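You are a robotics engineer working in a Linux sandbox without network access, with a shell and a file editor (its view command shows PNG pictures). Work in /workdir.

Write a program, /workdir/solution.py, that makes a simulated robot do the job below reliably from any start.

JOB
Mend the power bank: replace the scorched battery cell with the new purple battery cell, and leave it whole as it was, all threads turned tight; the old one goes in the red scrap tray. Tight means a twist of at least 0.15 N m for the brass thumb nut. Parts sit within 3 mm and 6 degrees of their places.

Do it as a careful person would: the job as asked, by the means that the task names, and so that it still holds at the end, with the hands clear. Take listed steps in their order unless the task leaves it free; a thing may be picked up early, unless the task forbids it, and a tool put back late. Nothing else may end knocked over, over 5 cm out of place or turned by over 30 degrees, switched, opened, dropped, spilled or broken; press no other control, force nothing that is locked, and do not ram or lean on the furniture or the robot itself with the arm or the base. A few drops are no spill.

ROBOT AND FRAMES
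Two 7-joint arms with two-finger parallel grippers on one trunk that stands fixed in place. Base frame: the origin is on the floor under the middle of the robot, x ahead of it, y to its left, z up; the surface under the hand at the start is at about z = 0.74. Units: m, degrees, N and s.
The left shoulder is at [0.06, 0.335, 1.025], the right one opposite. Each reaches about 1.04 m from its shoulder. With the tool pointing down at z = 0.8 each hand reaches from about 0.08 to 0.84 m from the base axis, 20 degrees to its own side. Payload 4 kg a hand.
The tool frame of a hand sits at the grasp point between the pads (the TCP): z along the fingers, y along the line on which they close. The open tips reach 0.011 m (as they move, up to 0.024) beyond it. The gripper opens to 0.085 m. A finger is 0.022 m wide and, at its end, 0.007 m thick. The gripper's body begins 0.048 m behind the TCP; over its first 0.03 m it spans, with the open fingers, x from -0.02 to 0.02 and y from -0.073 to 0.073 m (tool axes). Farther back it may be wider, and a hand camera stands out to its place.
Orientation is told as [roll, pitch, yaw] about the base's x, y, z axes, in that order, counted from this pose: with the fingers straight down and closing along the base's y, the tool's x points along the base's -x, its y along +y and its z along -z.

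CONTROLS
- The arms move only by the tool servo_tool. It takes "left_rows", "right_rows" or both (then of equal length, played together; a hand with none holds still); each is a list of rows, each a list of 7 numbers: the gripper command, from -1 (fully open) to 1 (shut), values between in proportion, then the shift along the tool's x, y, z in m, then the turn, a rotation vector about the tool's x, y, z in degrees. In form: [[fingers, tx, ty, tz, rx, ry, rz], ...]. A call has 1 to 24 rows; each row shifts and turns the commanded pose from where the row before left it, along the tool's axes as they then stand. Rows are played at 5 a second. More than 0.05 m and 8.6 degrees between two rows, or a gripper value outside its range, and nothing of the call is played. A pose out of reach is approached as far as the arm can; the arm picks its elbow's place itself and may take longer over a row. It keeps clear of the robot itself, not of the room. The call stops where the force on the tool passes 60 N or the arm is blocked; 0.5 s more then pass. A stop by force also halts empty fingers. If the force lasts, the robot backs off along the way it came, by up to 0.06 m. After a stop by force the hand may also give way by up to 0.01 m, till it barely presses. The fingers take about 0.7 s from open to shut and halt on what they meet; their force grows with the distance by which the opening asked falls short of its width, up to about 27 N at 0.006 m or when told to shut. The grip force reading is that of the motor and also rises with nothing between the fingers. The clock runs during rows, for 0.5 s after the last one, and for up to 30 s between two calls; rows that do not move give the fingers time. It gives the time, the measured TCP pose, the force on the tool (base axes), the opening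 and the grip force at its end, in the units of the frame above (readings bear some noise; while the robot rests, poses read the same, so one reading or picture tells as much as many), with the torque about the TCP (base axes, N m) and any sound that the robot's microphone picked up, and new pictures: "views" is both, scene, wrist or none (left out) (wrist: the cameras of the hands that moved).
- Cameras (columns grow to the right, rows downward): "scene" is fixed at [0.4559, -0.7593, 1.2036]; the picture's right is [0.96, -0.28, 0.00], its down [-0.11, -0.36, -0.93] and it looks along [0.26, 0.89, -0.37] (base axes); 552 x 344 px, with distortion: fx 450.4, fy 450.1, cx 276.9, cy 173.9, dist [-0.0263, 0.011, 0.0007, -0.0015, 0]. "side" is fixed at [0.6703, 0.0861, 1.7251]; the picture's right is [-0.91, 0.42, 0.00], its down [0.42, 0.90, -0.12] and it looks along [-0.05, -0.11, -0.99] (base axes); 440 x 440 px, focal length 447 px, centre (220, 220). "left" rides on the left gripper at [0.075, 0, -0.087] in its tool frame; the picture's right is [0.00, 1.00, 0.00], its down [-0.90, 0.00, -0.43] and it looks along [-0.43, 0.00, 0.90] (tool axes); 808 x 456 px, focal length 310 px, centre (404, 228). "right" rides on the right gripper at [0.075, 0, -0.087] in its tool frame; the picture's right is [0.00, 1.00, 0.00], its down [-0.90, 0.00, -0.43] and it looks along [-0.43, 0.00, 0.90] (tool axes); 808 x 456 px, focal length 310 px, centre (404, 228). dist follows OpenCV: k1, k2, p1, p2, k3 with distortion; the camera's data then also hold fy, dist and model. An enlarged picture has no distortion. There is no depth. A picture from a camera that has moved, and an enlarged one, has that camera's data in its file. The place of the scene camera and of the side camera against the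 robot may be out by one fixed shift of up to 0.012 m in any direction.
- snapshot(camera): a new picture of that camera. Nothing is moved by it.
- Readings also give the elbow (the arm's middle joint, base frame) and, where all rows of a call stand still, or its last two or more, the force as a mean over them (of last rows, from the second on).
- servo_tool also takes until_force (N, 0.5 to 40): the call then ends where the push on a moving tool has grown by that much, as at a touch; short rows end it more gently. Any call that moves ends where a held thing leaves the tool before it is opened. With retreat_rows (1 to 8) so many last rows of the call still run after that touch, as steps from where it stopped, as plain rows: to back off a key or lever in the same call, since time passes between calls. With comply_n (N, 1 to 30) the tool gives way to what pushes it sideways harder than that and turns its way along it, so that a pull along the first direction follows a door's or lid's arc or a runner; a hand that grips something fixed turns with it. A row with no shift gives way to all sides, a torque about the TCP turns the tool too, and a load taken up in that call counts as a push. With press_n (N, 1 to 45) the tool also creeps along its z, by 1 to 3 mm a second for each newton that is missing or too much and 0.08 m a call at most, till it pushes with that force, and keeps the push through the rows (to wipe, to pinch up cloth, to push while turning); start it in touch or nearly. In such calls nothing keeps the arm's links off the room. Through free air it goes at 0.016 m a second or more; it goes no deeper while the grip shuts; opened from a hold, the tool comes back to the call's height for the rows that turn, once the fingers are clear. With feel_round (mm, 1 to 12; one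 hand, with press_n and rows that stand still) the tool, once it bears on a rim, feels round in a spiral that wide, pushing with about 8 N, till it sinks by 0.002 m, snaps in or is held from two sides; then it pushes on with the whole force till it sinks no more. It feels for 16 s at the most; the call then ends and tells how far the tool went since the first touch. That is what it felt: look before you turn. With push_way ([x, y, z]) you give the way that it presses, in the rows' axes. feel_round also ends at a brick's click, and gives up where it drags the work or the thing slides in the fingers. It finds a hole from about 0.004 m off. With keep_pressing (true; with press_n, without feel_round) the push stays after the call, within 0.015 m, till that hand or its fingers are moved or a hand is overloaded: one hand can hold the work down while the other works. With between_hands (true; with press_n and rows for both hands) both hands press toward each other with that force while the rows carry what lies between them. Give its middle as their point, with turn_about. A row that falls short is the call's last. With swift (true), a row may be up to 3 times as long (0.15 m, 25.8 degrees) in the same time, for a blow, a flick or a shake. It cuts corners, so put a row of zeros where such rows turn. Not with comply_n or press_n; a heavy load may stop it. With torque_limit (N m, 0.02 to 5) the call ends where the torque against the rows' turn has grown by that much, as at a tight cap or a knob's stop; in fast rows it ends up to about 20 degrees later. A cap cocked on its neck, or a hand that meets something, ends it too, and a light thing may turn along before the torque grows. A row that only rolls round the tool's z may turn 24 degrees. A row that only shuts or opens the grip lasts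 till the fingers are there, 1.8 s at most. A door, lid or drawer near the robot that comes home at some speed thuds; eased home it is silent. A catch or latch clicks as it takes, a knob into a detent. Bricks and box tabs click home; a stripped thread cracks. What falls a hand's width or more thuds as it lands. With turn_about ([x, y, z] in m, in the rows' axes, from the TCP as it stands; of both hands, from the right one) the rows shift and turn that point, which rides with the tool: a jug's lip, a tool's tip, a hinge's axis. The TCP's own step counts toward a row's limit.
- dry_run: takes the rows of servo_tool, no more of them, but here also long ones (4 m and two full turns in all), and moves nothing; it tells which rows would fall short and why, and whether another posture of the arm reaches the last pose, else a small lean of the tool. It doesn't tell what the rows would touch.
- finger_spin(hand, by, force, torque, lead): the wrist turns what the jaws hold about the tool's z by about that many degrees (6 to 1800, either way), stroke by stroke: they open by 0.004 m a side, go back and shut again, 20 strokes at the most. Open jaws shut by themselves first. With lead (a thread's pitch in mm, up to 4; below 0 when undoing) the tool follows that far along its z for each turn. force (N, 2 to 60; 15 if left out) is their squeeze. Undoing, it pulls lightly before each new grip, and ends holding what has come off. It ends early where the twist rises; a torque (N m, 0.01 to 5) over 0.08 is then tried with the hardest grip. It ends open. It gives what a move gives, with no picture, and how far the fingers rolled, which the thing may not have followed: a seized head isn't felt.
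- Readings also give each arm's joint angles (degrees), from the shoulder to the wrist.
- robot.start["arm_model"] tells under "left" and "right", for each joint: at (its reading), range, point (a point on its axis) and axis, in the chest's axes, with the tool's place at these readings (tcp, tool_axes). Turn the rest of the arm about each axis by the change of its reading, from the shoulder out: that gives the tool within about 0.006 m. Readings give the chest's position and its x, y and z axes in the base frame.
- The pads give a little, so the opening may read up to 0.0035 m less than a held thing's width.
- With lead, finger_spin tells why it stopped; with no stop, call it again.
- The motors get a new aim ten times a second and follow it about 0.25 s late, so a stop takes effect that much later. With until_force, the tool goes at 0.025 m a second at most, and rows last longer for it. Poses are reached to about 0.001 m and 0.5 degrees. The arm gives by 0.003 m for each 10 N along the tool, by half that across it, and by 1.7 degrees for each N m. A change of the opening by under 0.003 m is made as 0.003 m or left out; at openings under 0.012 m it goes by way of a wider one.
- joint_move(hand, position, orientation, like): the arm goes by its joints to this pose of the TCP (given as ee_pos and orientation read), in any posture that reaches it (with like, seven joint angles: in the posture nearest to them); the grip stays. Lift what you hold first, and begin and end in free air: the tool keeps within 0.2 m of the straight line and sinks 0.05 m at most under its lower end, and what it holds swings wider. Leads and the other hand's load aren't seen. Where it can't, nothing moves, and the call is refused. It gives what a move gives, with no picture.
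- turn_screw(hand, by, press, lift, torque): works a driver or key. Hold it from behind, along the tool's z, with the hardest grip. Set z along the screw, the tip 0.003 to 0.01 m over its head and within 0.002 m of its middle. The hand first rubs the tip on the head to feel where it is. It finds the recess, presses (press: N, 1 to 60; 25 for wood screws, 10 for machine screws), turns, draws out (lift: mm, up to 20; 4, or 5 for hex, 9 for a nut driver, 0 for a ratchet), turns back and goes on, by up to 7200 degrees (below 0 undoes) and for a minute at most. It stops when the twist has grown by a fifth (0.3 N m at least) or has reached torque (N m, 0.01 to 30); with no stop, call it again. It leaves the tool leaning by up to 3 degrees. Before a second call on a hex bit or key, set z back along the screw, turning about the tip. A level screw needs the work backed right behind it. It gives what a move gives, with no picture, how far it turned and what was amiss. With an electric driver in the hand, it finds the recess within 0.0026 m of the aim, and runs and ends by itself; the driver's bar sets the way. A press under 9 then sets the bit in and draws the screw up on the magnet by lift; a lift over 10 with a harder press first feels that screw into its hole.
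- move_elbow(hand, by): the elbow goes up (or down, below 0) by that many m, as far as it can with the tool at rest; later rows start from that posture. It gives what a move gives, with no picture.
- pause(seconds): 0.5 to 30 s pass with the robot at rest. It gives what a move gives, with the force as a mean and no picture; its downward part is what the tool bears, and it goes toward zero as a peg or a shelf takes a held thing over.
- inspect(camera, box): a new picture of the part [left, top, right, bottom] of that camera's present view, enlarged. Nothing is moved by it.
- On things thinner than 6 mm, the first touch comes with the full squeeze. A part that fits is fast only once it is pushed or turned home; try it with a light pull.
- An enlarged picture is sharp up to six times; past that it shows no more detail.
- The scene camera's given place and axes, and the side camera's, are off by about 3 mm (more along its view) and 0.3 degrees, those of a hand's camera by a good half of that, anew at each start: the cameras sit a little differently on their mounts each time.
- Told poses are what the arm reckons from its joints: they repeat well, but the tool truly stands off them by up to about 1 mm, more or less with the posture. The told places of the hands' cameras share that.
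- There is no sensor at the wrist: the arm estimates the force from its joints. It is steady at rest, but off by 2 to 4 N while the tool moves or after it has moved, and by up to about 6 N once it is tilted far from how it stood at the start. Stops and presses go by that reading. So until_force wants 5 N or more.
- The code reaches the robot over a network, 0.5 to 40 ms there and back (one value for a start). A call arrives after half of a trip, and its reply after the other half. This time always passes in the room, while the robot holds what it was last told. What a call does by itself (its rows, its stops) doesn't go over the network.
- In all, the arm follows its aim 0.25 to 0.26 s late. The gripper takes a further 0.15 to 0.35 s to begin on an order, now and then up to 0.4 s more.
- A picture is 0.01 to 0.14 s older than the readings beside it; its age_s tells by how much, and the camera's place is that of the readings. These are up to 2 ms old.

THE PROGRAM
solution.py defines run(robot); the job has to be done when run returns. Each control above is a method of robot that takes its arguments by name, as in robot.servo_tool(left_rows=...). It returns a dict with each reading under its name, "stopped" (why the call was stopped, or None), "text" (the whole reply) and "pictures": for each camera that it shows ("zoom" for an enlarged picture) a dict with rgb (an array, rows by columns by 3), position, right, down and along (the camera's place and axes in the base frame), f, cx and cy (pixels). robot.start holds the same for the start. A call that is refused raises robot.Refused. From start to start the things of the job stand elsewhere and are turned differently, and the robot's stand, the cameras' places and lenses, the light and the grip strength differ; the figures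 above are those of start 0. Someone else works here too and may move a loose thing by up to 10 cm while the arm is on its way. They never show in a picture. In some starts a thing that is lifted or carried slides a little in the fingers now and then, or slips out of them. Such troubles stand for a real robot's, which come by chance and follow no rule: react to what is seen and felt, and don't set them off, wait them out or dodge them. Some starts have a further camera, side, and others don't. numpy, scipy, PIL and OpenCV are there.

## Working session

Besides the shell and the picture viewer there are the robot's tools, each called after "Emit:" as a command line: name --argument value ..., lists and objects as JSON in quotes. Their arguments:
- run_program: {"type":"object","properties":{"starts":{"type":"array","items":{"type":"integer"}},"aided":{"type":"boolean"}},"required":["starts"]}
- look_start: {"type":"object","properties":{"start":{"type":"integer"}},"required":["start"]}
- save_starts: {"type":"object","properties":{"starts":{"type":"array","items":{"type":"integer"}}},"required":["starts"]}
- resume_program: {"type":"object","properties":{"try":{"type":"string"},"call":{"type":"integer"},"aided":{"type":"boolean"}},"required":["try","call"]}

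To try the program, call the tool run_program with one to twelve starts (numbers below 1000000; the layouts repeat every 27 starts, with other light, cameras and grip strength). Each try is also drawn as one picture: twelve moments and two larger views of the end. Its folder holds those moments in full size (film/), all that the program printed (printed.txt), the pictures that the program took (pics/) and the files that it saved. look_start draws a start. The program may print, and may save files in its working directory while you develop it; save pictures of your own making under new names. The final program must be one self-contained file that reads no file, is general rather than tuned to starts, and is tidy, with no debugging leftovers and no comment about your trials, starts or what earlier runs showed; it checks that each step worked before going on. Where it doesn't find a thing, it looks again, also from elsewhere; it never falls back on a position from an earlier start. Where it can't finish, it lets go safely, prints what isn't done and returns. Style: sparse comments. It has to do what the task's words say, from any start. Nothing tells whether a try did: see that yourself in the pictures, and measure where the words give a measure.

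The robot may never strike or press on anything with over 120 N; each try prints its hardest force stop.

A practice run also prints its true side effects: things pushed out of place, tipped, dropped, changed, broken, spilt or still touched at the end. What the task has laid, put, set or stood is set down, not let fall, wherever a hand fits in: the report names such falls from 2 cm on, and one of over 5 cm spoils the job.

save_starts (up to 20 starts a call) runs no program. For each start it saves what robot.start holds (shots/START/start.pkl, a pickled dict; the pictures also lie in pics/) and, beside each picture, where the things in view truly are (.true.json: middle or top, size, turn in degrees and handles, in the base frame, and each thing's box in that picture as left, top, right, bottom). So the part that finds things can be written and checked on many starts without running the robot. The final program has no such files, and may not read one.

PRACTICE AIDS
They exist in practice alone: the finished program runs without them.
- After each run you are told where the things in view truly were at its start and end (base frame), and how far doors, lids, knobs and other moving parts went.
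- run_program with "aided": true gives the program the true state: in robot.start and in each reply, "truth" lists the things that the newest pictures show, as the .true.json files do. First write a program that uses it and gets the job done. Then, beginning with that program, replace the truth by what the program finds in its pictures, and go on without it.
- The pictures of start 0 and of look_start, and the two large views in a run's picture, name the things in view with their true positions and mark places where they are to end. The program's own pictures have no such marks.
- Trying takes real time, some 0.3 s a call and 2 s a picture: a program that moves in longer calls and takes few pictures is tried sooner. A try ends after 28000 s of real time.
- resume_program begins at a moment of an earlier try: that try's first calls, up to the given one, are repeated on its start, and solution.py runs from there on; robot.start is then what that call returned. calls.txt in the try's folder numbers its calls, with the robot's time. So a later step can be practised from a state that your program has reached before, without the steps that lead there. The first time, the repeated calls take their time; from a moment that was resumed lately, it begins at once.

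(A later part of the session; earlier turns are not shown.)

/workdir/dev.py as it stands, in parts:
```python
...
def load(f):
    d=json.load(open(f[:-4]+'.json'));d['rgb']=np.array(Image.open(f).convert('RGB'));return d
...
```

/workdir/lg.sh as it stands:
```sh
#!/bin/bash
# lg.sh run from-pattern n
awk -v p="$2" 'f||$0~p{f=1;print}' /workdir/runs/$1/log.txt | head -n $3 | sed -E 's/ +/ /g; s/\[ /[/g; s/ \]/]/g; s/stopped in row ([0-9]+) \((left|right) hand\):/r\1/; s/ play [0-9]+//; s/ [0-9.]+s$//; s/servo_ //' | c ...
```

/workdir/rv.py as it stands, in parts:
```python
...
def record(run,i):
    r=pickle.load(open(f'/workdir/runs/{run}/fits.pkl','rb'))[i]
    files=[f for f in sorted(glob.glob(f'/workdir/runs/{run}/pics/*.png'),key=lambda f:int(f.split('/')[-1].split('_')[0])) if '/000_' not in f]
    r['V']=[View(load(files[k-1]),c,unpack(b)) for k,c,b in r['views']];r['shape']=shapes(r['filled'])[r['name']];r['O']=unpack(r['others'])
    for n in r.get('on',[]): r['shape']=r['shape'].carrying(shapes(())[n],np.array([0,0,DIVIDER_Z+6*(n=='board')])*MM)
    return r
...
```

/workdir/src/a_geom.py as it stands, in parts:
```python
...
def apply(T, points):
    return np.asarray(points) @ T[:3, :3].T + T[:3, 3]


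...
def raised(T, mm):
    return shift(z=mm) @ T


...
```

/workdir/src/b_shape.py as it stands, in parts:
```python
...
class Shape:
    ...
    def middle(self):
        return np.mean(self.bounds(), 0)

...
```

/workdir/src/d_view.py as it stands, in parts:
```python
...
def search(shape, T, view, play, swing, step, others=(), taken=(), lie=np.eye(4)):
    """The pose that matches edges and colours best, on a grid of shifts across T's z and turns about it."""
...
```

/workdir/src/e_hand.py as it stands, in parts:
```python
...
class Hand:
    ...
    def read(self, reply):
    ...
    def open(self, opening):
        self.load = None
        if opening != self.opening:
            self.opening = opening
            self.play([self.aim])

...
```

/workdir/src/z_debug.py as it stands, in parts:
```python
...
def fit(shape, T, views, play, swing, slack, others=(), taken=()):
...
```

```bash
cd /workdir && ./lg.sh 046_start163 "take_off board" 32 200; echo ....; ./lg.sh 046_start163 "put_on board" 260 210 | grep -vE "choose_grip|>> (lower|close_on|check_hold|take_bear|bring_home|park|set_down)" | grep -vE "^\[[0-9]+ [0-9.]+\] [LR] [0-9]+ \[" | head -120
```

```text
[161 428.4] >> take_off board
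[161 428.4] >> choose_grip board
[161 428.4] grip 5.5 left [0. -0. 24.87 180. 0. -0.] 37
[161 428.4] >> close_on board
[161 428.4] >> choose_grip board
[161 428.4] grip 5.5 left [0. -0. 24.87 180. 0. -0.] 37
[162 429.8] L 1 [633.5 -13.9 831.5] [-0.1, -0.1, -90.1] F [-0.3, 0.7, -1.7] gap 37.2 q7 -127.1 ey 0.18 
[163 433.1] L 14 [705.1 61.1 848.5] [0.0, 0.1, -179.9] F [1.4, -0.7, -0.6] gap 37.2 q7 -30.9 ey 0.23 
[165 433.1] fit#41 bank pic [21, 22] score 0.59 [704.72 61.16 745.85 0.76 0.05 -0.31] moved [-0.53 0.14 0.85 0.76 0.05 -0.24] ERR [-0.3 0.8 0.4] yaw -0.3 tilt 0
[166 434.7] L 3 [704.1 61.7 822.7] [-0.1, 0.1, 179.7] F [1.3, 0.0, -0.7] gap 37.2 q7 -31.3 ey 0.23 
[167 435.6] L 2 [704.7 60.2 823.5] [0.0, 0.2, 179.7] F [1.4, -0.8, -0.3] gap 37.2 q7 -31.2 ey 0.23 
[168 436.5] L 2 [704.8 60.4 823.5] [0.0, 0.2, 179.7] F [1.2, -0.7, -0.4] gap 37.2 q7 -31.2 ey 0.23 
[169 437.4] L 2 [705.2 61. 823.7] [0.0, 0.2, 179.7] F [1.5, -1.2, -0.2] gap 37.2 q7 -31.1 ey 0.23 
[170 439.7] L 9 {'until_force': 6} [705.2 60.9 799.5] [0.0, 0.2, 179.7] F [0.4, 0.5, 1.8] gap 37.6 q7 -31.6 ey 0.23 
[171 441.2] L 1 [705.1 60.5 800.7] [0.1, 0.2, 179.7] F [0.2, 0.8, 2.7] gap 26.0 q7 -31.6 ey 0.23 
[172 442.5] L 4 [704.7 60.9 806.2] [0.0, 0.2, 179.7] F [0.3, 0.3, -0.7] gap 26.0 q7 -31.5 ey 0.23 
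[172 442.5] >> park left
[172 442.5] >> set_down left
[173 443.6] L 3 [705.2 61.1 812.7] [0.1, 0.2, 179.7] F [0.8, -0.5, 0.1] gap 26.0 q7 -31.3 ey 0.23 
[174 446.4] L 11 [637.8 190.1 798.8] [0.0, 0.2, 179.7] F [0.6, -0.5, 0.2] gap 26.0 q7 -32.6 ey 0.34 
[174 446.4] >> lower
[175 448.8] L 10 {'until_force': 6} [639.2 189.6 772.1] [0.0, 0.2, 179.7] F [0.6, 0.3, 0.7] gap 26.0 q7 -33.0 ey 0.34 r10 TOUCH 
[175 448.8] -> lower 2.23
[176 449.9] L 1 [638.4 190.3 771.8] [0.0, 0.2, 179.7] F [0.7, 0.2, 0.0] gap 37.2 q7 -33.0 ey 0.34 
[177 451.2] L 4 [638.3 190.2 821.8] [0.0, 0.3, 179.7] F [0.2, -0.3, -1.5] gap 37.2 q7 -31.4 ey 0.34 
[178 451.2] fit#42 board pic [23] score 0.82 [638.18 190.34 745.79 0.73 0.05 -0.67] moved [-1.11 0.74 0.79 0.73 0.05 -0.52] ERR [0.2 1.3 1.1] yaw -0.7 tilt 0
[178 451.2] >> take_off retainer
[178 451.2] >> choose_grip retainer
[178 451.2] grip 5.5 left [0. 0. 23.81 180. 0. 90.] 35
[178 451.2] >> close_on retainer
[178 451.2] >> choose_grip retainer
[178 451.2] grip 5.5 left [0. 0. 23.81 180. 0. 90.] 35
....
[304 638.4] >> put_on board
[304 638.4] grip 7.4 left [0. -0. 24.87 180. 0. -0.] 37
[304 638.4] grip 7.4 left [0. -0. 24.87 180. 0. -0.] 37
[308 643.5] fit#62 bank pic [51, 52] score 0.46 [702.57 62.88 745.32 0.24 -0.15 0.89] moved [-0.85 1.44 0.32 0.24 -0.15 -0.12] ERR [-0.5 1.8 -0.2] yaw -0.1 tilt 0
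[308 643.5] place [702.57 62.88 773.75 0. 0. 0.89] error [0.08 0.12 -0.32 -0.24 0.15 0.]
[308 643.5] grip 7.4 left [0. -0. 24.87 180. 0. -0.] 37
[308 643.5] grip 7.4 left [0. -0. 24.87 180. 0. -0.] 37
[310 645.8] fit#63 board pic [53] score 0.71 [638.41 190.29 745.98 0.39 0.48 -0.34] moved [0.23 -0.05 0.98 0.39 0.48 0.33] ERR [0.4 0.3 1.3] yaw -0.3 tilt 0
[315 652.1] L 9 {'until_force': 6} [638.4 190.4 770.5] [0.2, 0.0, 179.8] F [1.1, -0.3, -0.2] gap 38.0 q7 -16.2 ey 0.27 
[320 657.1] fit#64 board pic [55, 54] score 0.85 [703.16 62.58 788.28 0.96 -0.09 0.13] moved [0.2 -0.58 0.05 1.06 -0.19 -0.67] ERR [1.2 -0.5 2.6] yaw -0.9 tilt 0
[320 657.1] held [-0.3 0.76 25.13 179.18 0.04 0.67] nominal [0. -0. 24.87 180. 0. -0.]
[323 660.9] L 6 {'until_force': 6} [702.8 63.5 805.8] [0.6, 0.1, -178.1] F [0.2, 0.3, 1.0] gap 26.0 q7 -25.0 ey 0.19 r4 TOUCH 
[323 660.9] -> lower 6.92
[326 662.2] fit#65 board pic [57, 56] score 0.82 [701.78 62.93 794.75 0.24 0.05 0.65] moved [-0.13 -0.24 0.28 0.43 -0.2 -0.07] ERR [0.8 -0.1 2.1] yaw -0.3 tilt 1
[326 662.2] held [-0.29 0.86 25.16 179. 0.1 0.75] nominal [0. -0. 24.87 180. 0. -0.]
[332 668.7] L 6 {'until_force': 6} [702.1 62.4 805.7] [0.8, -0.2, -178.5] F [0.3, 0.4, -0.4] gap 26.0 q7 -24.5 ey 0.19 r4 TOUCH 
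[332 668.7] -> lower 6.79
[335 670.0] fit#66 board pic [59, 58] score 0.82 [702.21 61.97 794.67 0.01 0.23 0.77] moved [-0.12 -0.18 0.33 0.22 -0.17 0.01] ERR [1.2 -0. 2.] yaw -0.2 tilt 1
[335 670.0] held [-0.29 0.82 25.14 179.03 0.12 0.73] nominal [0. -0. 24.87 180. 0. -0.]
[341 676.6] L 6 {'until_force': 6} [702.6 64.3 805.7] [0.8, -0.2, -178.5] F [1.3, 0.5, -1.3] gap 26.0 q7 -24.4 ey 0.2 r4 TOUCH 
[341 676.6] -> lower 6.81
[344 677.9] fit#67 board pic [61, 60] score 0.82 [702.05 64.17 794.78 0.48 -0.1 0.77] moved [-0.12 -0.18 0.32 0.31 -0.19 0.01] ERR [1. 0.1 2.1] yaw -0.2 tilt 1
[344 677.9] held [-0.29 0.83 25.14 178.96 0.15 0.73] nominal [0. -0. 24.87 180. 0. -0.]
[344 677.9] !! bring_home the board does not go into its place
[344 677.9] !! put_on the board does not go into its place
[344 677.9] >> recover
[346 683.2] L 10 {'until_force': 6} [633.6 190.8 772.] [0.6, 0.0, -179.3] F [0.6, 0.3, 0.3] gap 26.0 q7 -16.1 ey 0.27 r9 TOUCH 
[346 683.2] -> lower 1.86
[349 685.6] fit#68 board pic [62] score 0.82 [633.69 190.55 747.32 0.33 0.24 0.44] moved [-0.26 0.38 2.32 0.33 0.24 0.59] ERR [0.7 0.5 2.6] yaw -0.6 tilt 0
[349 685.6] >> review
[352 689.2] fit#69 bank pic [63] score 0.96 [703.28 62.09 747.6 0.05 -0.36 1.28] moved [0.7 -0.81 2.6 0.05 -0.36 0.39] ERR [1.1 1.1 2.1] yaw 0.3 tilt 0
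[352 689.2] fit#70 tray pic [63] score 0.60 [725.39 277.45 743.06 0.09 0.01 12.52] moved [-0.76 -0.26 -1.94 0.09 0.01 0.16] ERR [0.4 2.4 -2.4] yaw -0.5 tilt 0
[352 689.2] fit#71 cradle pic [63] score 1.00 [775.81 -141.15 745.71 -0.05 -0.02 -0.2] moved [1.32 -1.82 0.71 -0.05 -0.02 -0.42] ERR [0.8 -1.1 1.2] yaw -0.2 tilt 0
[352 689.2] fit#72 cover pic [63] score 1.00 [634.25 -25.41 745.7 -0.12 -0.03 -0.02] moved [0.1 -0.06 0.7 -0.12 -0.03 0.1] ERR [0.2 0.6 1.2] yaw -0.0 tilt 0
[352 689.2] fit#73 board pic [63] score 0.99 [634.05 191.56 746.25 0.15 -0.03 0.49] moved [0.36 1.01 1.25 0.15 -0.03 0.05] ERR [1. 1.6 1.6] yaw -0.5 tilt 0
[352 689.2] fit#74 nut pic [63] score 0.95 [705.57 -132.46 743.43 0.04 0. -8.23] moved [0.83 -1.81 -1.57 0.04 0. -1.03] ERR [-0.4 -1.5 -1.1] yaw 28.8 tilt 0
[352 689.2] fit#75 nut pic [63] score 1.00 [614.69 288.72 743.29 -0.01 -0.04 -45.39] moved [-1.64 1.89 -1.71 -0.01 -0.04 2.53] ERR [-0.3 3.7 -1.2] yaw 2.6 tilt 0
[352 689.2] >> put_on board
[352 689.2] grip 7.4 left [0. -0. 24.87 180. 0. -0.] 37
[352 689.2] grip 7.4 left [0. -0. 24.87 180. 0. -0.] 37
[356 693.3] fit#76 bank pic [64, 65] score 0.42 [701.5 63.3 744.99 0.37 -0.07 1.15] moved [-1.76 1.25 -0.01 0.37 -0.07 -0.13] ERR [-0.5 2.1 -0.5] yaw 0.1 tilt 0
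[356 693.3] place [701.5 63.3 773.75 0. 0. 1.15] error [0.03 0.18 0.01 -0.37 0.07 -0.]
[356 693.3] grip 7.4 left [0. -0. 24.87 180. 0. -0.] 37
[356 693.3] grip 7.4 left [0. -0. 24.87 180. 0. -0.] 37
[358 695.4] fit#77 board pic [66] score 0.74 [633.1 191.29 746.13 0.47 0.39 0.29] moved [-0.94 -0.27 1.13 0.47 0.39 -0.2] ERR [0.1 1.3 1.4] yaw -0.7 tilt 0
[362 700.8] L 9 {'until_force': 6} [632.7 191.3 770.8] [0.2, -0.4, -179.6] F [0.9, 0.2, 1.5] gap 37.2 q7 -15.6 ey 0.27 
[367 705.9] fit#78 board pic [68, 67] score 0.86 [701.78 62.39 788.88 0.9 -0.4 0.16] moved [0.36 -0.63 0.05 1.1 -0.6 -0.74] ERR [0.8 0.3 2.2] yaw -0.8 tilt 0
[367 705.9] held [-0.18 0.66 24.8 179.27 0.55 0.73] nominal [0. -0. 24.87 180. 0. -0.]
[370 709.6] L 6 {'until_force': 6} [701.5 63.4 805.8] [0.6, -0.5, -178.1] F [1.0, -1.2, 0.9] gap 26.0 q7 -24.5 ey 0.19 r4 TOUCH 
[370 709.6] -> lower 7.25
[373 710.9] fit#79 board pic [70, 69] score 0.80 [701.12 63.4 794.09 0.24 0.43 1.12] moved [-0.08 -0.32 -0.01 0.52 0.18 -0.05] ERR [1.1 -0.6 2.4] yaw -0.9 tilt 1
[373 710.9] held [-0.27 0.73 24.8 179.12 0.3 0.78] nominal [0. -0. 24.87 180. 0. -0.]
[377 715.4] L 6 {'until_force': 6} [702.9 63.2 805.6] [0.6, -0.6, -178.1] F [0.5, -0.2, -0.8] gap 26.0 q7 -24.4 ey 0.19 r4 TOUCH 
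[377 715.4] -> lower 7.05
[380 716.7] fit#80 board pic [72, 71] score 0.82 [701.71 64.06 794.98 0.37 -0.26 1.23] moved [-0.06 -0.31 -0.02 0.39 -0.05 0.01] ERR [0.7 0. 2.3] yaw -0.8 tilt 1
[380 716.7] held [-0.27 0.73 24.81 179.1 0.29 0.77] nominal [0. -0. 24.87 180. 0. -0.]
[386 723.0] L 6 {'until_force': 6} [700.6 63.4 805.9] [0.9, -0.2, -178.0] F [-0.3, -0.1, 0.7] gap 26.0 q7 -24.5 ey 0.19 r4 TOUCH 
[386 723.0] -> lower 7.34
[389 724.2] fit#81 board pic [74, 73] score 0.81 [700.72 63.56 793.68 0.42 -0.28 1.23] moved [-0.06 -0.31 -0.01 0.41 -0.09 -0.] ERR [0.7 -0.5 2.] yaw -0.8 tilt 1
[389 724.2] held [-0.26 0.75 24.81 179.05 0.31 0.77] nominal [0. -0. 24.87 180. 0. -0.]
[389 724.2] !! bring_home the board does not go into its place
[389 724.2] !! put_on the board does not go into its place
[389 724.2] >> recover
[391 729.7] L 10 {'until_force': 6} [630.2 191.3 772.2] [0.7, -0.6, -179.3] F [0.8, -0.4, 0.2] gap 26.0 q7 -15.2 ey 0.27 r10 TOUCH 
[391 729.7] -> lower 2.39
[394 732.1] fit#82 board pic [75] score 0.82 [630.85 190.91 747.12 0.32 0.19 0.51] moved [0.52 0.26 2.12 0.32 0.19 0.66] ERR [0.9 -0.1 2.4] yaw -0.5 tilt 0
[394 732.1] >> review
[397 735.8] fit#83 bank pic [76] score 0.98 [703.5 61.91 747.38 0.01 -0.41 1.28] moved [1.98 -1.43 2.38 0.01 -0.41 0.13] ERR [1.3 0.9 1.9] yaw 0.3 tilt 0
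[397 735.8] fit#84 tray pic [76] score 1.00 [725.09 279.65 742.64 0.01 -0.03 12.49] moved [0.18 2.22 -2.36 0.01 -0.03 -0.03] ERR [0.1 4.7 -2.9] yaw -0.5 tilt 0
[397 735.8] fit#85 cradle pic [76] score 1.00 [775.93 -140.95 746.13 -0.02 -0.03 -0.05] moved [0.11 0.2 1.13 -0.02 -0.03 0.15] ERR [0.9 -0.9 1.6] yaw -0.1 tilt 0
[397 735.8] fit#86 cover pic [76] score 1.00 [634.5 -25.57 745.68 -0.09 -0.03 -0.03] moved [0.25 -0.16 0.68 -0.09 -0.03 -0.01] ERR [0.5 0.5 1.2] yaw -0.0 tilt 0
[397 735.8] fit#87 board pic [76] score 0.98 [631.12 191.63 746.1 0.16 -0.02 0.59] moved [0.27 0.71 1.1 0.16 -0.02 0.09] ERR [1.1 0.6 1.4] yaw -0.4 tilt 0
[397 735.8] fit#88 nut pic [76] score 0.95 [705.82 -132.64 743.33 0.04 0.01 -8.4] moved [0.27 -0.15 -1.67 0.04 0.01 -0.17] ERR [-0.2 -1.6 -1.2] yaw 28.6 tilt 0
[397 735.8] fit#89 nut pic [76] score 1.00 [614.95 288.47 743.21 -0.01 -0.05 -45.75] moved [0.36 0.01 -1.79 -0.01 -0.05 -0.36] ERR [-0. 3.5 -1.3] yaw 2.2 tilt 0
[397 735.8] >> put_on board
[397 735.8] grip 7.4 left [0. -0. 24.87 180. 0. -0.] 37
[397 735.8] grip 7.4 left [0. -0. 24.87 180. 0. -0.] 37
[401 739.6] fit#90 bank pic [77, 78] score 0.44 [701.61 63.38 745.22 0.35 -0.09 1.15] moved [-1.86 1.52 0.22 0.35 -0.09 -0.13] ERR [-0.4 2.2 -0.3] yaw 0.2 tilt 0
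[401 739.6] place [701.61 63.38 773.75 0. 0. 1.15] error [0.04 0.18 -0.22 -0.35 0.09 0.]
[401 739.6] grip 7.4 left [0. -0. 24.87 180. 0. -0.] 37
[401 739.6] grip 7.4 left [0. -0. 24.87 180. 0. -0.] 37
[403 741.7] fit#91 board pic [79] score 0.75 [628.65 190.75 743.93 -0.36 -0.09 0.76] moved [-2.47 -0.85 -1.07 -0.36 -0.09 0.17] ERR [-1.4 -0.2 -0.8] yaw -0.2 tilt 0
[407 747.1] L 9 {'until_force': 6} [628.7 190.8 770.7] [0.0, 0.2, -179.2] F [1.5, 1.2, 0.4] gap 36.8 q7 -15.9 ey 0.26 
[412 751.8] fit#92 board pic [81, 80] score 0.85 [702.84 63.07 788.22 0.95 -0.16 0.62] moved [1.18 -0.55 -0.01 0.95 -0.06 -0.58] ERR [0.8 0. 2.5] yaw -0.4 tilt 0
[412 751.8] held [-1.26 0.53 25.09 179.41 -0.02 0.58] nominal [0. -0. 24.87 180. 0. -0.]
[418 758.2] L 6 {'until_force': 6} [700.4 64.5 805.6] [0.4, 0.4, -178.2] F [1.8, 0.2, -0.4] gap 26.0 q7 -24.4 ey 0.19 r4 TOUCH 
[418 758.2] -> lower 6.76
[421 759.5] fit#93 board pic [83, 82] score 0.81 [701.29 61.59 794.51 0.41 -0.15 1.22] moved [-0.08 -0.31 0.2 0.62 -0.16 -0.1] ERR [1.3 -0.4 2.8] yaw -0.8 tilt 1
[421 759.5] held [-1.22 0.65 25.09 179.14 0.06 0.68] nominal [0. -0. 24.87 180. 0. -0.]
[427 765.8] L 6 {'until_force': 6} [701.6 64.9 806.1] [1.0, -0.1, -178.0] F [2.5, 0.9, -0.4] gap 26.0 q7 -24.0 ey 0.19 r4 TOUCH 
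[427 765.8] -> lower 7.26
[430 767.1] fit#94 board pic [85, 84] score 0.82 [700.65 65.07 794.41 0.31 -0.04 1.28] moved [-0.08 -0.35 0.2 0.45 -0.08 -0.04] ERR [0.6 0. 2.7] yaw -0.7 tilt 1
[430 767.1] held [-1.22 0.73 25.12 179.05 0.06 0.72] nominal [0. -0. 24.87 180. 0. -0.]
[436 773.5] L 6 {'until_force': 6} [701.5 62.5 801.5] [0.9, 0.0, -178.1] F [2.9, 0.5, 1.0] gap 26.0 q7 -24.2 ey 0.19 r4 TOUCH 
[436 773.5] -> lower 2.63
[439 775.0] fit#95 board pic [87, 86] score 0.81 [700.77 61.31 795.43 0.33 -0.06 1.28] moved [-0.06 -0.27 0.25 0.37 -0.11 -0.] ERR [0.8 0.3 2.7] yaw -0.7 tilt 1
[439 775.0] held [-1.23 0.7 25.07 179.03 0.08 0.72] nominal [0. -0. 24.87 180. 0. -0.]
[439 775.0] !! bring_home the board does not go into its place
[439 775.0] !! put_on the board does not go into its place
[439 775.0] >> recover
[441 780.4] L 10 {'until_force': 6} [629.1 190.8 772.] [0.5, -0.2, -179.5] F [1.8, 1.2, -0.7] gap 26.0 q7 -14.7 ey 0.26 r10 TOUCH 
[441 780.4] -> lower 1.93
[444 783.0] fit#96 board pic [88] score 0.79 [630.25 190.8 747.29 0.33 0.11 0.26] moved [-0.02 0.49 2.29 0.33 0.11 0.41] ERR [1.3 0.8 2.6] yaw 0.3 tilt 0
[444 783.0] >> review
[447 786.7] fit#97 bank pic [89] score 0.89 [702.08 62.23 747.68 0.02 -0.37 1.83] moved [0.44 -1.15 2.68 0.02 -0.37 0.68] ERR [0.9 1.2 2.2] yaw -0.2 tilt 0
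[447 786.7] fit#98 tray pic [89] score 1.00 [724.74 279.8 742.99 0.06 -0.02 12.54] moved [-0.31 0.22 -2.01 0.06 -0.02 0.05] ERR [-0.3 4.8 -2.5] yaw -0.5 tilt 0
[447 786.7] fit#99 cradle pic [89] score 1.00 [775.99 -140.66 746.31 -0. -0.02 -0.14] moved [0.06 0.28 1.31 -0. -0.02 -0.08] ERR [1. -0.7 1.8] yaw -0.1 tilt 0
[447 786.7] fit#100 cover pic [89] score 1.00 [634.45 -25.55 745.82 -0.1 -0.03 0.04] moved [-0.05 0.02 0.82 -0.1 -0.03 0.07] ERR [0.4 0.5 1.3] yaw 0.0 tilt 0
[447 786.7] fit#101 board pic [89] score 0.98 [630.51 191.57 746.39 0.17 -0.02 0.38] moved [0.26 0.78 1.39 0.17 -0.02 0.12] ERR [1.5 1.6 1.7] yaw 0.4 tilt 0
[447 786.7] fit#102 nut pic [89] score 0.95 [705.87 -132.68 743.23 0.03 0. -6.29] moved [0.06 -0.03 -1.77 0.03 0. 2.12] ERR [-0.1 -1.7 -1.3] yaw 30.7 tilt 0
[447 786.7] fit#103 nut pic [89] score 1.00 [614.47 288.64 743.38 -0.01 -0.03 -46.16] moved [-0.45 -0.23 -1.62 -0.01 -0.03 -0.4] ERR [-0.5 3.6 -1.1] yaw 1.8 tilt 0
[447 786.7] >> put_on board
[447 786.7] grip 7.4 left [0. -0. 24.87 180. 0. -0.] 37
[447 786.7] grip 7.4 left [0. -0. 24.87 180. 0. -0.] 37
```

```bash
cd /workdir && cat rv.py; for d in runs/046_* runs/040_* runs/042_*; do awk -v d=$(basename $d) '/>> take_bearings board/{f=1} f&&/fit#/{print d, $0; f=0}' $d/log.txt; done | sed -E 's/ +/ /g; s/\[ /[/g' | awk '{$2="";$3="";print}' | cut -c1-200
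```

```text
"""rv.py RUN ids... : overlay recorded fits (id suffix 'r' = refit with the present code)"""
exec(open('/workdir/dev.py').read())
def shapes(filled): return {'mat':mat_shape(),'bank':base_shape(filled),'tray':tray_shape(),'cradle':cradle_shape(),'cover':cover_shape(),'retainer':retainer_shape(),'board':board_shape(),'nut':nut_shape(),'scorched cell':cell_shape('brown'),'new cell':cell_shape('purple'),'?':fingertip_shape(85.2)}
def unpack(L):
    out=[]
    for n,sol,P in L:
        s=Shape();s.solids=sol;out.append((s,P))
    return out
def record(run,i):
    r=pickle.load(open(f'/workdir/runs/{run}/fits.pkl','rb'))[i]
    files=[f for f in sorted(glob.glob(f'/workdir/runs/{run}/pics/*.png'),key=lambda f:int(f.split('/')[-1].split('_')[0])) if '/000_' not in f]
    r['V']=[View(load(files[k-1]),c,unpack(b)) for k,c,b in r['views']];r['shape']=shapes(r['filled'])[r['name']];r['O']=unpack(r['others'])
    for n in r.get('on',[]): r['shape']=r['shape'].carrying(shapes(())[n],np.array([0,0,DIVIDER_Z+6*(n=='board')])*MM)
    return r
def refit(r): return fit(r['shape'],r['T0'],r['V'],r['play'],r['swing'],r['slack'],others=r['O'],taken=r['taken'])
if __name__=='__main__':
    ims=[];run=None
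    for a in sys.argv[1:]:
        if '_' in a: run=a;continue
        r=record(run,int(a.rstrip('r')));T,s=refit(r) if a[-1]=='r' else (r['T'],r['score'])
        print(run,a,r['name'],round(s,2),sh(T))
        for v in r['V']:
            v.blockers+=r['O'];im=draw(v,[(r['shape'],T)],900/v.size[0]);cv2.putText(im,f"{run[-7:]} {a} {r['name']} {s:.2f}",(5,20),0,.6,(255,255,0),2);ims.append(im)
    save(ims,cols=min(2,len(ims)))
046_start162   fit#63 bank pic [52, 53] play 9 score 0.62 [654.21 -39.97 745.48 0.18 0.3 0.29] moved [0.47 -0.16 0.48 0.18 0.3 -0.12] ERR [0.3 -1. -0. ] yaw 0.3 tilt 0 0.4s
046_start163   fit#62 bank pic [51, 52] play 9 score 0.46 [702.57 62.88 745.32 0.24 -0.15 0.89] moved [-0.85 1.44 0.32 0.24 -0.15 -0.12] ERR [-0.5 1.8 -0.2] yaw -0.1 tilt 0 0.4s
046_start163   fit#76 bank pic [64, 65] play 9 score 0.42 [701.5 63.3 744.99 0.37 -0.07 1.15] moved [-1.76 1.25 -0.01 0.37 -0.07 -0.13] ERR [-0.5 2.1 -0.5] yaw 0.1 tilt 0 0.4s
046_start163   fit#90 bank pic [77, 78] play 9 score 0.44 [701.61 63.38 745.22 0.35 -0.09 1.15] moved [-1.86 1.52 0.22 0.35 -0.09 -0.13] ERR [-0.4 2.2 -0.3] yaw 0.2 tilt 0 0.3s
046_start163   fit#104 bank pic [90, 91] play 9 score 0.45 [700.56 59.73 745.58 -0.05 -0.19 1.77] moved [-1.59 -2.46 0.58 -0.05 -0.19 -0.06] ERR [-0.5 -1.3 0.1] yaw -0.2 tilt 0 0.3s
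046_start171   fit#86 bank pic [66, 67] play 9 score 0.41 [604.51 107.94 745.59 0.31 -0.2 1.23] moved [0.9 -1.42 0.59 0.31 -0.2 -0.23] ERR [0.4 -2.2 0.1] yaw 0.2 tilt 0 0.3s
046_start173   fit#60 bank pic [48, 49] play 9 score 0.64 [653.64 60.63 745.86 0.05 0.27 0.95] moved [-0.81 -0.1 0.86 0.05 0.27 -0.05] ERR [-0.2 -0.4 0.4] yaw -0.0 tilt 0 0.4s
046_start174   fit#60 bank pic [49, 50] play 9 score 0.59 [654.05 110.69 745.43 0.17 0.41 0.91] moved [0.04 -0.52 0.43 0.17 0.41 -0.02] ERR [0.2 0.6 -0.1] yaw -0.1 tilt 0 0.4s
046_start175   fit#86 bank pic [66, 67] play 9 score 0.57 [652.48 111.2 745.24 0.33 -0.3 0.97] moved [-0.2 0.08 0.24 0.33 -0.3 -0.17] ERR [0.4 0.1 -0.3] yaw -0.0 tilt 0 0.3s
046_start176   fit#61 bank pic [51, 52] play 9 score 0.72 [555.57 -40.76 745.9 0.04 -0.88 -0.03] moved [0.2 1.17 0.9 0.04 -0.88 0.02] ERR [0.2 0.2 0.4] yaw -0.0 tilt 0 0.4s
046_start177   fit#60 bank pic [49, 50] play 9 score 0.66 [603.01 109.53 745.91 -0.08 0.31 1.16] moved [-1.69 0.91 0.91 -0.08 0.31 -0.26] ERR [-0.9 -0.4 0.4] yaw 0.2 tilt 0 0.3s
046_start178   fit#86 bank pic [64, 65] play 9 score 0.68 [606.8 -91.92 745.82 0.23 0.11 0.31] moved [-0.11 -0.06 0.82 0.23 0.11 0.17] ERR [-0.2 -1. 0.3] yaw 0.3 tilt 0 0.3s
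046_start179   fit#60 bank pic [49, 50] play 9 score 0.57 [604.9 -89.71 745.66 0.21 -0.34 -0.32] moved [0.28 0.1 0.66 0.21 -0.34 -0.13] ERR [-0.2 0.2 0.2] yaw -0.3 tilt 0 0.4s
046_start180   fit#64 bank pic [49, 50] play 9 score 0.55 [554.62 59.56 746.14 0.1 -0.42 -0.11] moved [0.08 1.24 1.14 0.1 -0.42 -0.3 ] ERR [0.4 -0.5 0.6] yaw -0.1 tilt 0 0.4s
046_start181   fit#62 bank pic [51, 52] play 9 score 0.49 [654.84 -89.75 745.33 -0.3 0.31 0.04] moved [-0.88 0.2 0.33 -0.3 0.31 0.14] ERR [-0. -0.6 -0.2] yaw 0.0 tilt 0 0.3s
040_start150   fit#60 bank pic [49, 50] play 9 score 0.66 [605.45 110.67 745.89 -0.04 -0.92 0.15] moved [0.68 0.4 0.89 -0.04 -0.92 0.04] 0.4s
040_start150   fit#73 bank pic [55, 56] play 9 score 0.53 [603.96 111.23 745.44 0.13 0.53 0.09] moved [-0.15 -0.02 0.44 0.13 0.53 -0.06] 0.5s
040_start151   fit#60 bank pic [49, 50] play 9 score 0.55 [604.91 -90.2 745.15 0.53 -0.48 -0.11] moved [0.45 0.07 0.15 0.53 -0.48 -0.29] 0.4s
040_start152   fit#76 bank pic [62, 63] play 9 score 0.65 [605.99 -90.21 745.81 0.03 -0.94 0.07] moved [0.91 0.18 0.81 0.03 -0.94 -0.01] 0.5s
040_start152   fit#92 bank pic [77, 78] play 9 score 0.69 [605.35 -90.14 745.7 0.15 0.45 -0.32] moved [-2.7 -0.51 0.7 0.15 0.45 -0.22] 0.5s
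040_start153   fit#60 bank pic [49, 50] play 9 score 0.70 [554.13 59.05 745.45 0.16 -0.46 0.28] moved [0.86 -0.26 0.45 0.16 -0.46 -0.04] 0.5s
040_start154   fit#62 bank pic [51, 52] play 9 score 0.58 [656.33 -89.25 746.58 0.27 0.19 0.24] moved [0.68 0.56 1.58 0.27 0.19 -0.02] 0.4s
040_start155   fit#71 bank pic [56, 57] play 9 score 0.67 [555.18 110.86 746.05 0.09 -0.93 0.31] moved [0.99 -0.05 1.05 0.09 -0.93 0.06] 0.5s
040_start156   fit#60 bank pic [49, 50] play 9 score 0.51 [605.17 -39.41 745.39 0.32 0.18 0.36] moved [-0.07 0.11 0.39 0.32 0.18 -0.08] 0.5s
040_start157   fit#63 bank pic [51, 52] play 9 score 0.58 [655.83 -40.71 745.38 -0.16 -0.71 0.36] moved [-0. 0.57 0.38 -0.16 -0.71 0.09] 0.5s
040_start158   fit#76 bank pic [55, 56] play 9 score 0.63 [655.6 59.89 746.16 0.15 -0.05 -0.12] moved [0.86 0.24 1.16 0.15 -0.05 -0.01] 0.5s
040_start160   fit#60 bank pic [49, 50] play 9 score 0.66 [603.79 -90.19 745.27 0.13 0.27 0.7 ] moved [-0.28 -0.05 0.27 0.13 0.27 -0.13] 0.5s
040_start161   fit#79 bank pic [65, 66] play 9 score 0.75 [554.18 -41.13 746.37 0.21 0.62 0.57] moved [-0.16 0.24 1.37 0.21 0.62 -0.12] 0.4s
042_start159   fit#75 bank pic [56, 57] play 9 score 0.59 [677.37 -79.67 745.77 -0.08 -0.18 -4.26] moved [0.74 0.19 0.77 -0.08 -0.18 0.11] ERR [0.3 0.4 0.3] yaw -0.3 tilt 0 0.4s
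042_start328   fit#138 bank pic [105, 106] play 9 score 0.68 [655.7 -39.26 746.07 0.17 -0.57 0.2 ] moved [0.68 0.09 1.07 0.17 -0.57 -0.01] ERR [0.5 -0.3 0.6] yaw 0.2 tilt 0 0.4s
042_start337   fit#172 bank pic [131, 132] play 9 score 0.70 [623.95 97. 745.38 0.31 0.31 -0.33] moved [-0.82 0.58 0.38 0.31 0.31 -0.04] ERR [-0.9 -0.1 -0.1] yaw -0.3 tilt 0 0.4s
042_start337   fit#194 bank pic [149, 150] play 9 score 0.44 [622.19 96.33 745.49 0. 0.31 0.43] moved [-1.2 -1.85 0.49 0. 0.31 0.11] ERR [-0.7 -0.7 -0. ] yaw 0.4 tilt 0 0.4s
042_start339   fit#100 bank pic [98, 99] play 9 score 0.63 [605.39 109.93 746.07 0.13 -0.69 0.31] moved [0.13 0.89 1.07 0.13 -0.69 -0.08] ERR [0.1 -0.1 0.6] yaw 0.3 tilt 0 0.4s
042_start339   fit#123 bank pic [117, 118] play 9 score 0.63 [620.96 109.31 745.83 -0.04 0.3 0.64] moved [0.01 0.17 0.83 -0.04 0.3 0.07] ERR [-0.9 -0.7 0.3] yaw -0.4 tilt 0 0.5s
042_start359   fit#121 bank pic [95, 96] play 9 score 0.69 [553.46 -91.03 746.16 0.46 0.05 0.68] moved [0.62 -0.33 1.16 0.46 0.05 -0.15] ERR [0.5 -0.2 0.7] yaw -0.3 tilt 0 0.5s
042_start359   fit#143 bank pic [113, 114] play 9 score 0.67 [548.11 -90.99 746.39 0.4 0.34 -0.59] moved [0.92 -0.32 1.39 0.4 0.34 -0.31] ERR [-0.7 -0.2 0.9] yaw -0.6 tilt 0 0.4s
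042_start361   fit#166 bank pic [109, 110] play 9 score 0.69 [654.12 -89. 745.48 0.22 -1.11 0.69] moved [0.47 -0.39 0.48 0.22 -1.11 -0.06] ERR [-0.4 -0.1 -0. ] yaw -0.3 tilt 0 0.4s
042_start367   fit#137 bank pic [105, 106] play 9 score 0.68 [583.51 -89.66 744.81 0.03 -0.64 1.66] moved [0.29 -0. -0.19 0.03 -0.64 0.05] ERR [-1.8 0.3 -0.7] yaw 0.7 tilt 0 0.5s
042_start376   fit#108 bank pic [78, 79] play 9 score 0.59 [605.33 -91.18 745.53 0.33 0.15 0.13] moved [-0.02 0.49 0.53 0.33 0.15 -0.06] ERR [0.4 -0.3 0. ] yaw 0.1 tilt 0 0.4s
```

```bash
cd /workdir && cat dev.py; python rv.py 046_start163 62 046_start171 86 046_start176 61
```

```text
import glob,json,pickle,sys
from PIL import Image
for f in sorted(glob.glob('/workdir/src/[a-y]_*.py')): exec(compile(open(f).read(),f,'exec'))
np.set_printoptions(precision=3,suppress=True,linewidth=200)
def load(f):
    d=json.load(open(f[:-4]+'.json'));d['rgb']=np.array(Image.open(f).convert('RGB'));return d
def told(p):
    A=np.array([p['right'],p['down'],p['along']]).T
    return pose(p['position'],Rotation.from_matrix(A).as_matrix())
def draw(view,items,k=1):
    im=cv2.resize(view.rgb,None,fx=k,fy=k,interpolation=cv2.INTER_CUBIC)
    for shape,T in items:
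        p,n,_=view.edges(shape,T)
        if not len(p): continue
        uv=view.project(apply(T,p))
        off,found=view.nearest_edges(uv,n,max(1.5,0.3*view.scale(apply(T,p).mean(0))))
        for u,f in zip(uv,found): cv2.circle(im,tuple(int(x) for x in np.round(((u+.5)*k-.5)*16)),16,(0,255,0) if f else (255,0,255),-1,cv2.LINE_AA,4)
    return im
def save(ims,f='/tmp/m.png',cols=2,w=None):
    if w: ims=[cv2.resize(i,(w,int(i.shape[0]*w/i.shape[1])),interpolation=cv2.INTER_AREA) for i in ims]
    h=max(i.shape[0] for i in ims);w=max(i.shape[1] for i in ims)
    M=Image.new('RGB',(w*cols,h*((len(ims)+cols-1)//cols)))
    for k,i in enumerate(ims): M.paste(Image.fromarray(i),((k%cols)*w,(k//cols)*h))
    M.save(f)
def sh(T): return np.r_[T[:3,3]*1000,Rotation.from_matrix(T[:3,:3]).as_euler('xyz',degrees=True)].round(2)
NOMINAL=pose([0.075,0,-0.0866],np.array([[0,1,0],[-np.cos(np.radians(25.5)),0,-np.sin(np.radians(25.5))],[-np.sin(np.radians(25.5)),0,np.cos(np.radians(25.5))]]).T)
def ext(g): return 0.0102+np.sqrt(0.05715**2-(0.0376-(0.085-g)/2)**2)-0.043
def grip_block(g):
    s=Shape();e=ext(g)*1000;h=g*500
    for k in(-1,1):
        s.solid((-11,11),(k*h,k*(h+8)),(e-38,e));s.solid((-8,8),(k*h,k*(h+17)),(e-45,e-8))
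        s.solid((-14,14),(k*h,k*(h+26)),(e-70,e-35));s.solid((-20,20),(k*(h*.5+5),k*(h*.5+58)),(-100,-34))
    s.solid((-20,20),(-60,60),(-100,-55))
    return s
def bundle(x0,prior,scene,reaches=(2,1.2,.8,.5,.4,.4),verbose=False):
    """scene(x)-> list of (view,camera,shape,T)"""
    keys=list(x0);x=np.array([x0[k] for k in keys],float);a=x.copy();sg=np.array([prior.get(k,2.) for k in keys])
    for reach in reaches:
        M=[]
        for v,cam,s,T in scene(dict(zip(keys,x))):
            v.camera=cam;eye=apply(inv(T),cam[:3,3]);p,t=s.edges(eye)
            idx=np.where(v.clear(apply(T,p))&~s.hides(p,eye,-.25*MM))[0]
            if not len(idx): M.append(None);continue
            p,n,_=v.edges(s,T);sc=v.scale(apply(T,p).mean(0));uv=v.project(apply(T,p))
            o,f=v.nearest_edges(uv,n,max(1.5,reach*sc))
            M.append((idx[f],n[f],((uv*n).sum(1)+o)[f],max(.45,.2*reach*sc),sc))
        def res(x,mm=False):
            r=[]
            for (v,cam,s,T),m in zip(scene(dict(zip(keys,x))),M):
                if m is None: continue
                v.camera=cam;p,_=s.edges(apply(inv(T),cam[:3,3]))
                r.append(((v.project(apply(T,p[m[0]]))*m[1]).sum(1)-m[2])/(m[4] if mm else m[3]))
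            return r if mm else np.concatenate(r)
        for _ in range(3):
            r=res(x);J=np.array([(res(x+1e-4*e)-r)/1e-4 for e in np.eye(len(x))]).T
            w=.25/(1+(r/1.5)**2)**2;H=(J.T*w)@J+np.diag(sg**-2.)
            x=x-np.linalg.solve(H,(J.T*w)@r+(x-a)/sg**2)
    if verbose: print('median mm',[round(float(np.median(abs(r))),2) for r in res(x,True) if len(r)])
    return dict(zip(keys,x)),dict(zip(keys,np.sqrt(np.diag(np.linalg.inv(H)))))
def tw(x,n): return twist(np.r_[[x[n+k]*MM for k in'xyz'],np.radians([x[n+k] for k in'abc'])])
def six(n,v=(0,)*6): return {n+k:w for k,w in zip('xyzabc',v)}
def pp(x,skip=()): print(' '.join(f'{k}={v:.2f}' for k,v in x.items() if k not in skip))
046_start163 62 bank 0.46 [702.57  62.88 745.32   0.24  -0.15   0.89]
046_start171 86 bank 0.41 [604.51 107.94 745.59   0.31  -0.2    1.23]
046_start176 61 bank 0.72 [555.57 -40.76 745.9    0.04  -0.88  -0.03]
```

View /tmp/m.png

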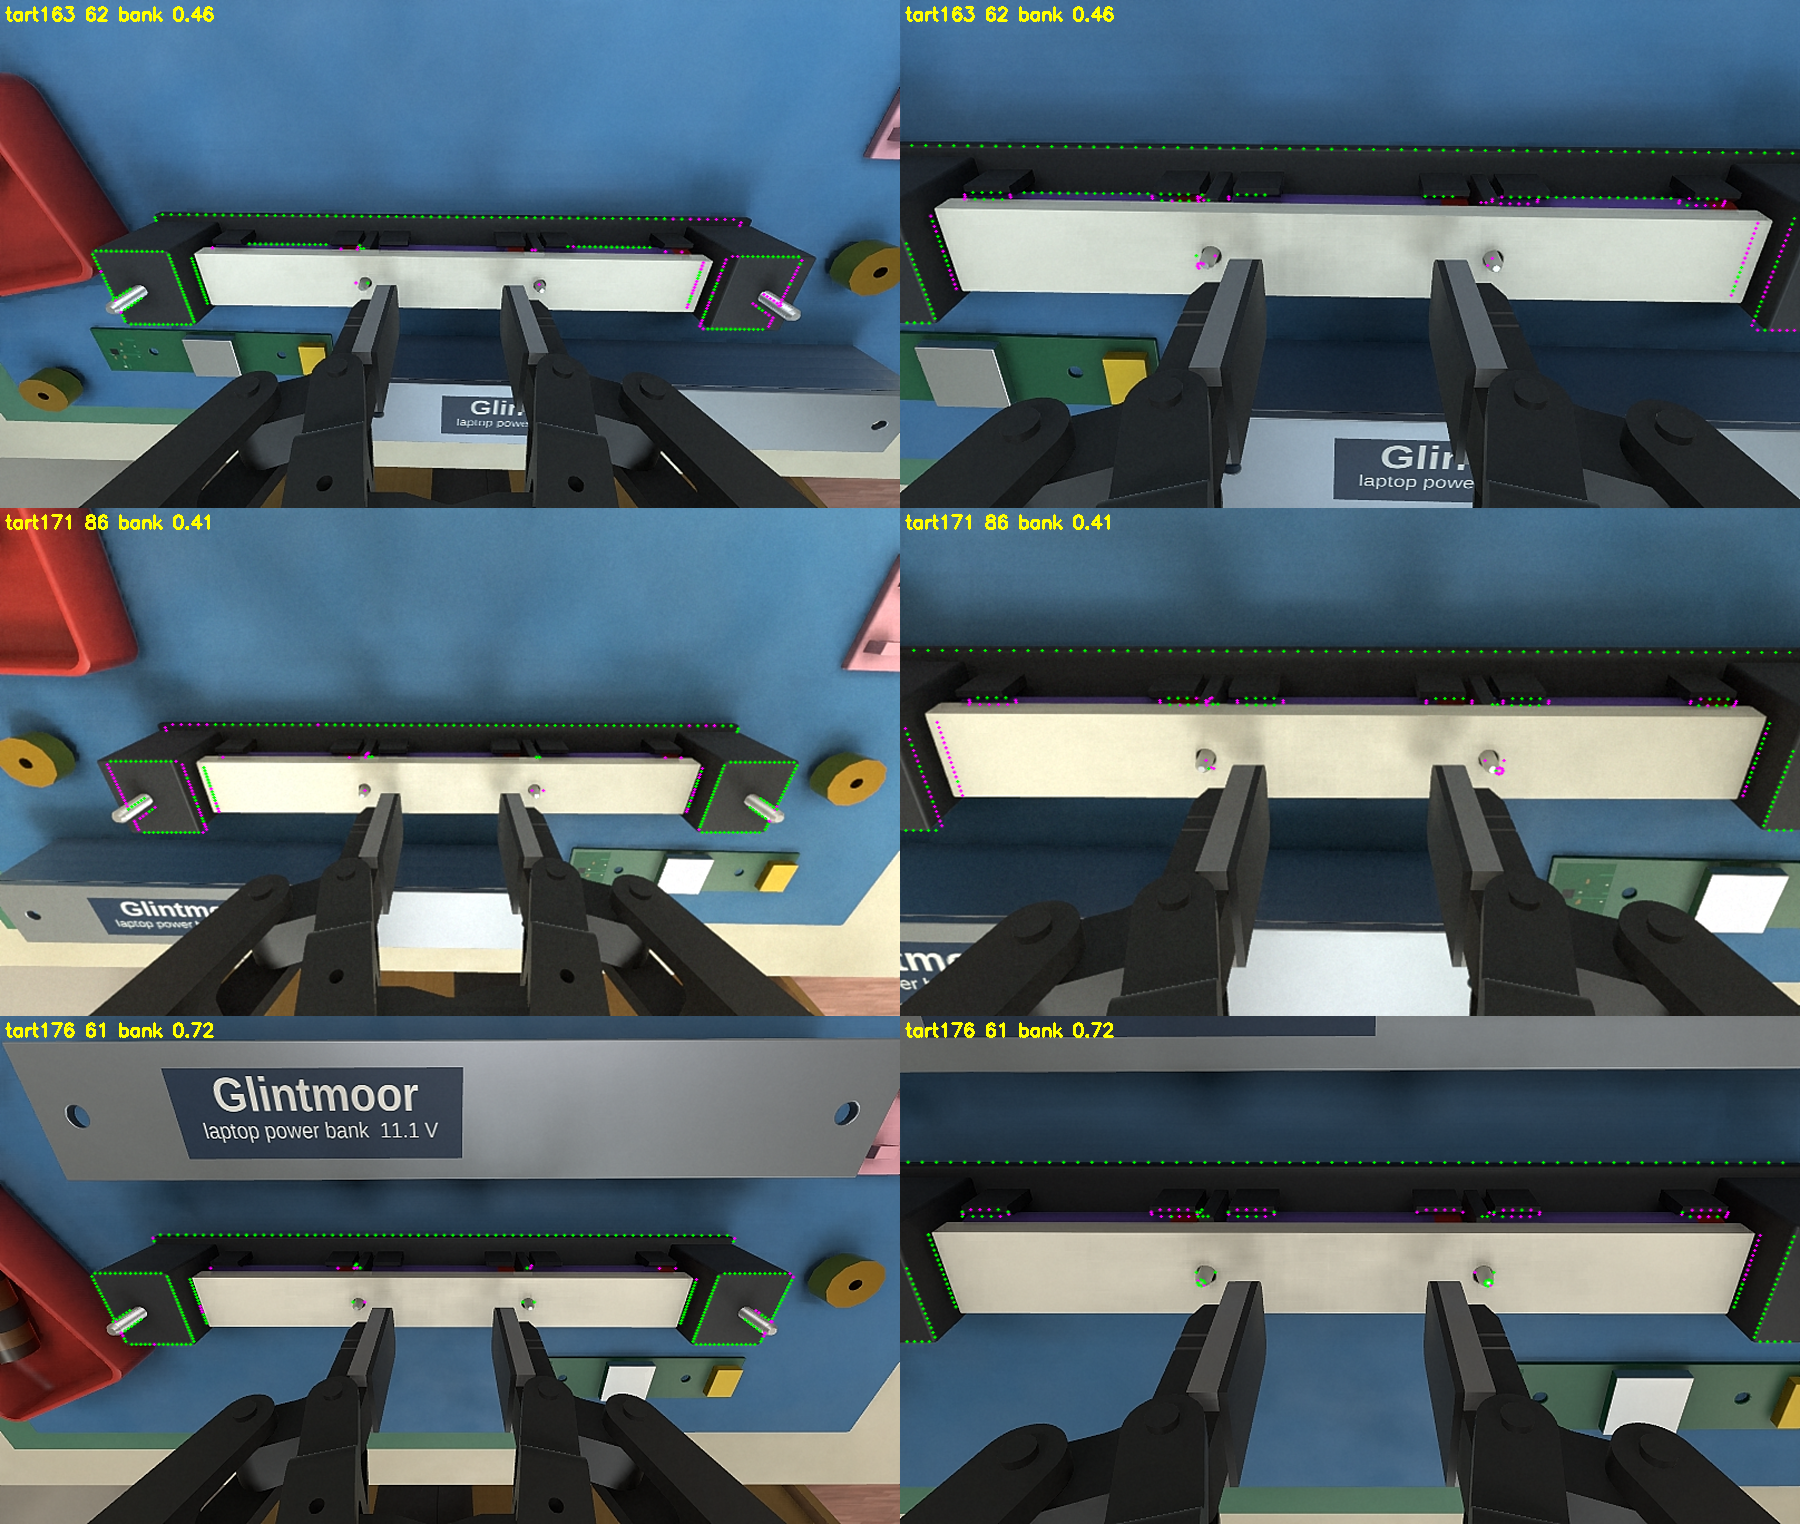

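```bash
cd /workdir && nproc && cat > zz.py <<'EOF'
import re,sys
from multiprocessing import Pool
exec(open('rv.py').read().split("if __name__")[0])
def work(run):
    log=open(f'runs/{run}/log.txt').read();out=[]
    R=pickle.load(open(f'runs/{run}/fits.pkl','rb'))
    for i,r in enumerate(R):
        m=re.search(rf'fit#{i} .*ERR \[(.*?)\]',log)
        if r['name'] not in('bank','cover','retainer','board') or r['play']>9 or r['score']>0.8 or not m: continue
        err=np.array(m[1].split(),float);r=record(run,i);c=apply(r['T'],r['shape'].middle())*1000-err
        res=[]
        for dz in (0,2,-2,4,-4):
            T,s=fit(r['shape'],raised(r['T0'],dz),r['V'],r['play'],r['swing'],r['slack'],others=r['O'])
            res.append((s,*(apply(T,r['shape'].middle())*1000-c)))
        ctx=re.findall(r'>> (\w+ ?\w*)',log[:m.start()])
        out.append((run,i,r['name'],r['play'],r['on'],[c for c in ctx if not c.startswith(('choose','lower'))][-1],round(r['slack'][2]*1000,1),np.array(res)))
    return out
if __name__=='__main__':
    runs=[d.split('/')[-1] for p in sys.argv[1:] for d in sorted(glob.glob(f'runs/{p}*'))]
    with Pool(4) as P: A=sum(P.map(work,runs,1),[])
    pickle.dump(A,open('/tmp/zz.pkl','wb'));print(len(A))
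EOF
time OMP_NUM_THREADS=1 python zz.py 046 042_start159 042_start328 042_start359 025; cat > zz2.py <<'EOF'
import pickle,numpy as np,collections
np.set_printoptions(precision=2,suppress=True,linewidth=200)
A=pickle.load(open('/tmp/zz.pkl','rb'));G=collections.defaultdict(list)
for run,i,name,play,on,ctx,sl,res in A:
    if res[:,0].max()>0.39: G[name,play,tuple(on),ctx,sl].append((run,i,res))
for k,L in sorted(G.items()):
    line=''
    for n in (1,3,5):
        B=np.array([r[np.argmax(r[:n,0]-0.02*np.array([0,1,1,2,2])[:n])] for _,_,r in L]);e=np.hypot(B[:,1],B[:,2])
        line+=f' | s {B[:,0].mean():.2f} min {B[:,0].min():.2f} e {e.mean():.2f} max {e.max():.1f} z {abs(B[:,3]).max():.1f}'
    print(f'{str(k):70s}',len(L),line)
EOF
python zz2.py
```

```text
2multiprocessing.pool.RemoteTraceback: 
"""
Traceback (most recent call last):
  File "/workdir/zz.py", line 10, in work
    err=np.array(m[1].split(),float);r=record(run,i);c=apply(r['T'],r['shape'].middle())*1000-err
                                       ~~~~~~^^^^^^^
  File "<string>", line 12, in record
IndexError: list index out of range
"""

The above exception was the direct cause of the following exception:

Traceback (most recent call last):
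  File "/workdir/zz.py", line 20, in <module>
    with Pool(4) as P: A=sum(P.map(work,runs,1),[])
                             ~~~~~^^^^^^^^^^^^^
IndexError: list index out of range

real	1m54.647s
user	3m41.659s
sys	0m1.815s
Traceback (most recent call last):
  File "/workdir/zz2.py", line 3, in <module>
    A=pickle.load(open('/tmp/zz.pkl','rb'));G=collections.defaultdict(list)
                  ~~~~^^^^^^^^^^^^^^^^^^^^
FileNotFoundError: [Errno 2] No such file or directory: '/tmp/zz.pkl'
```

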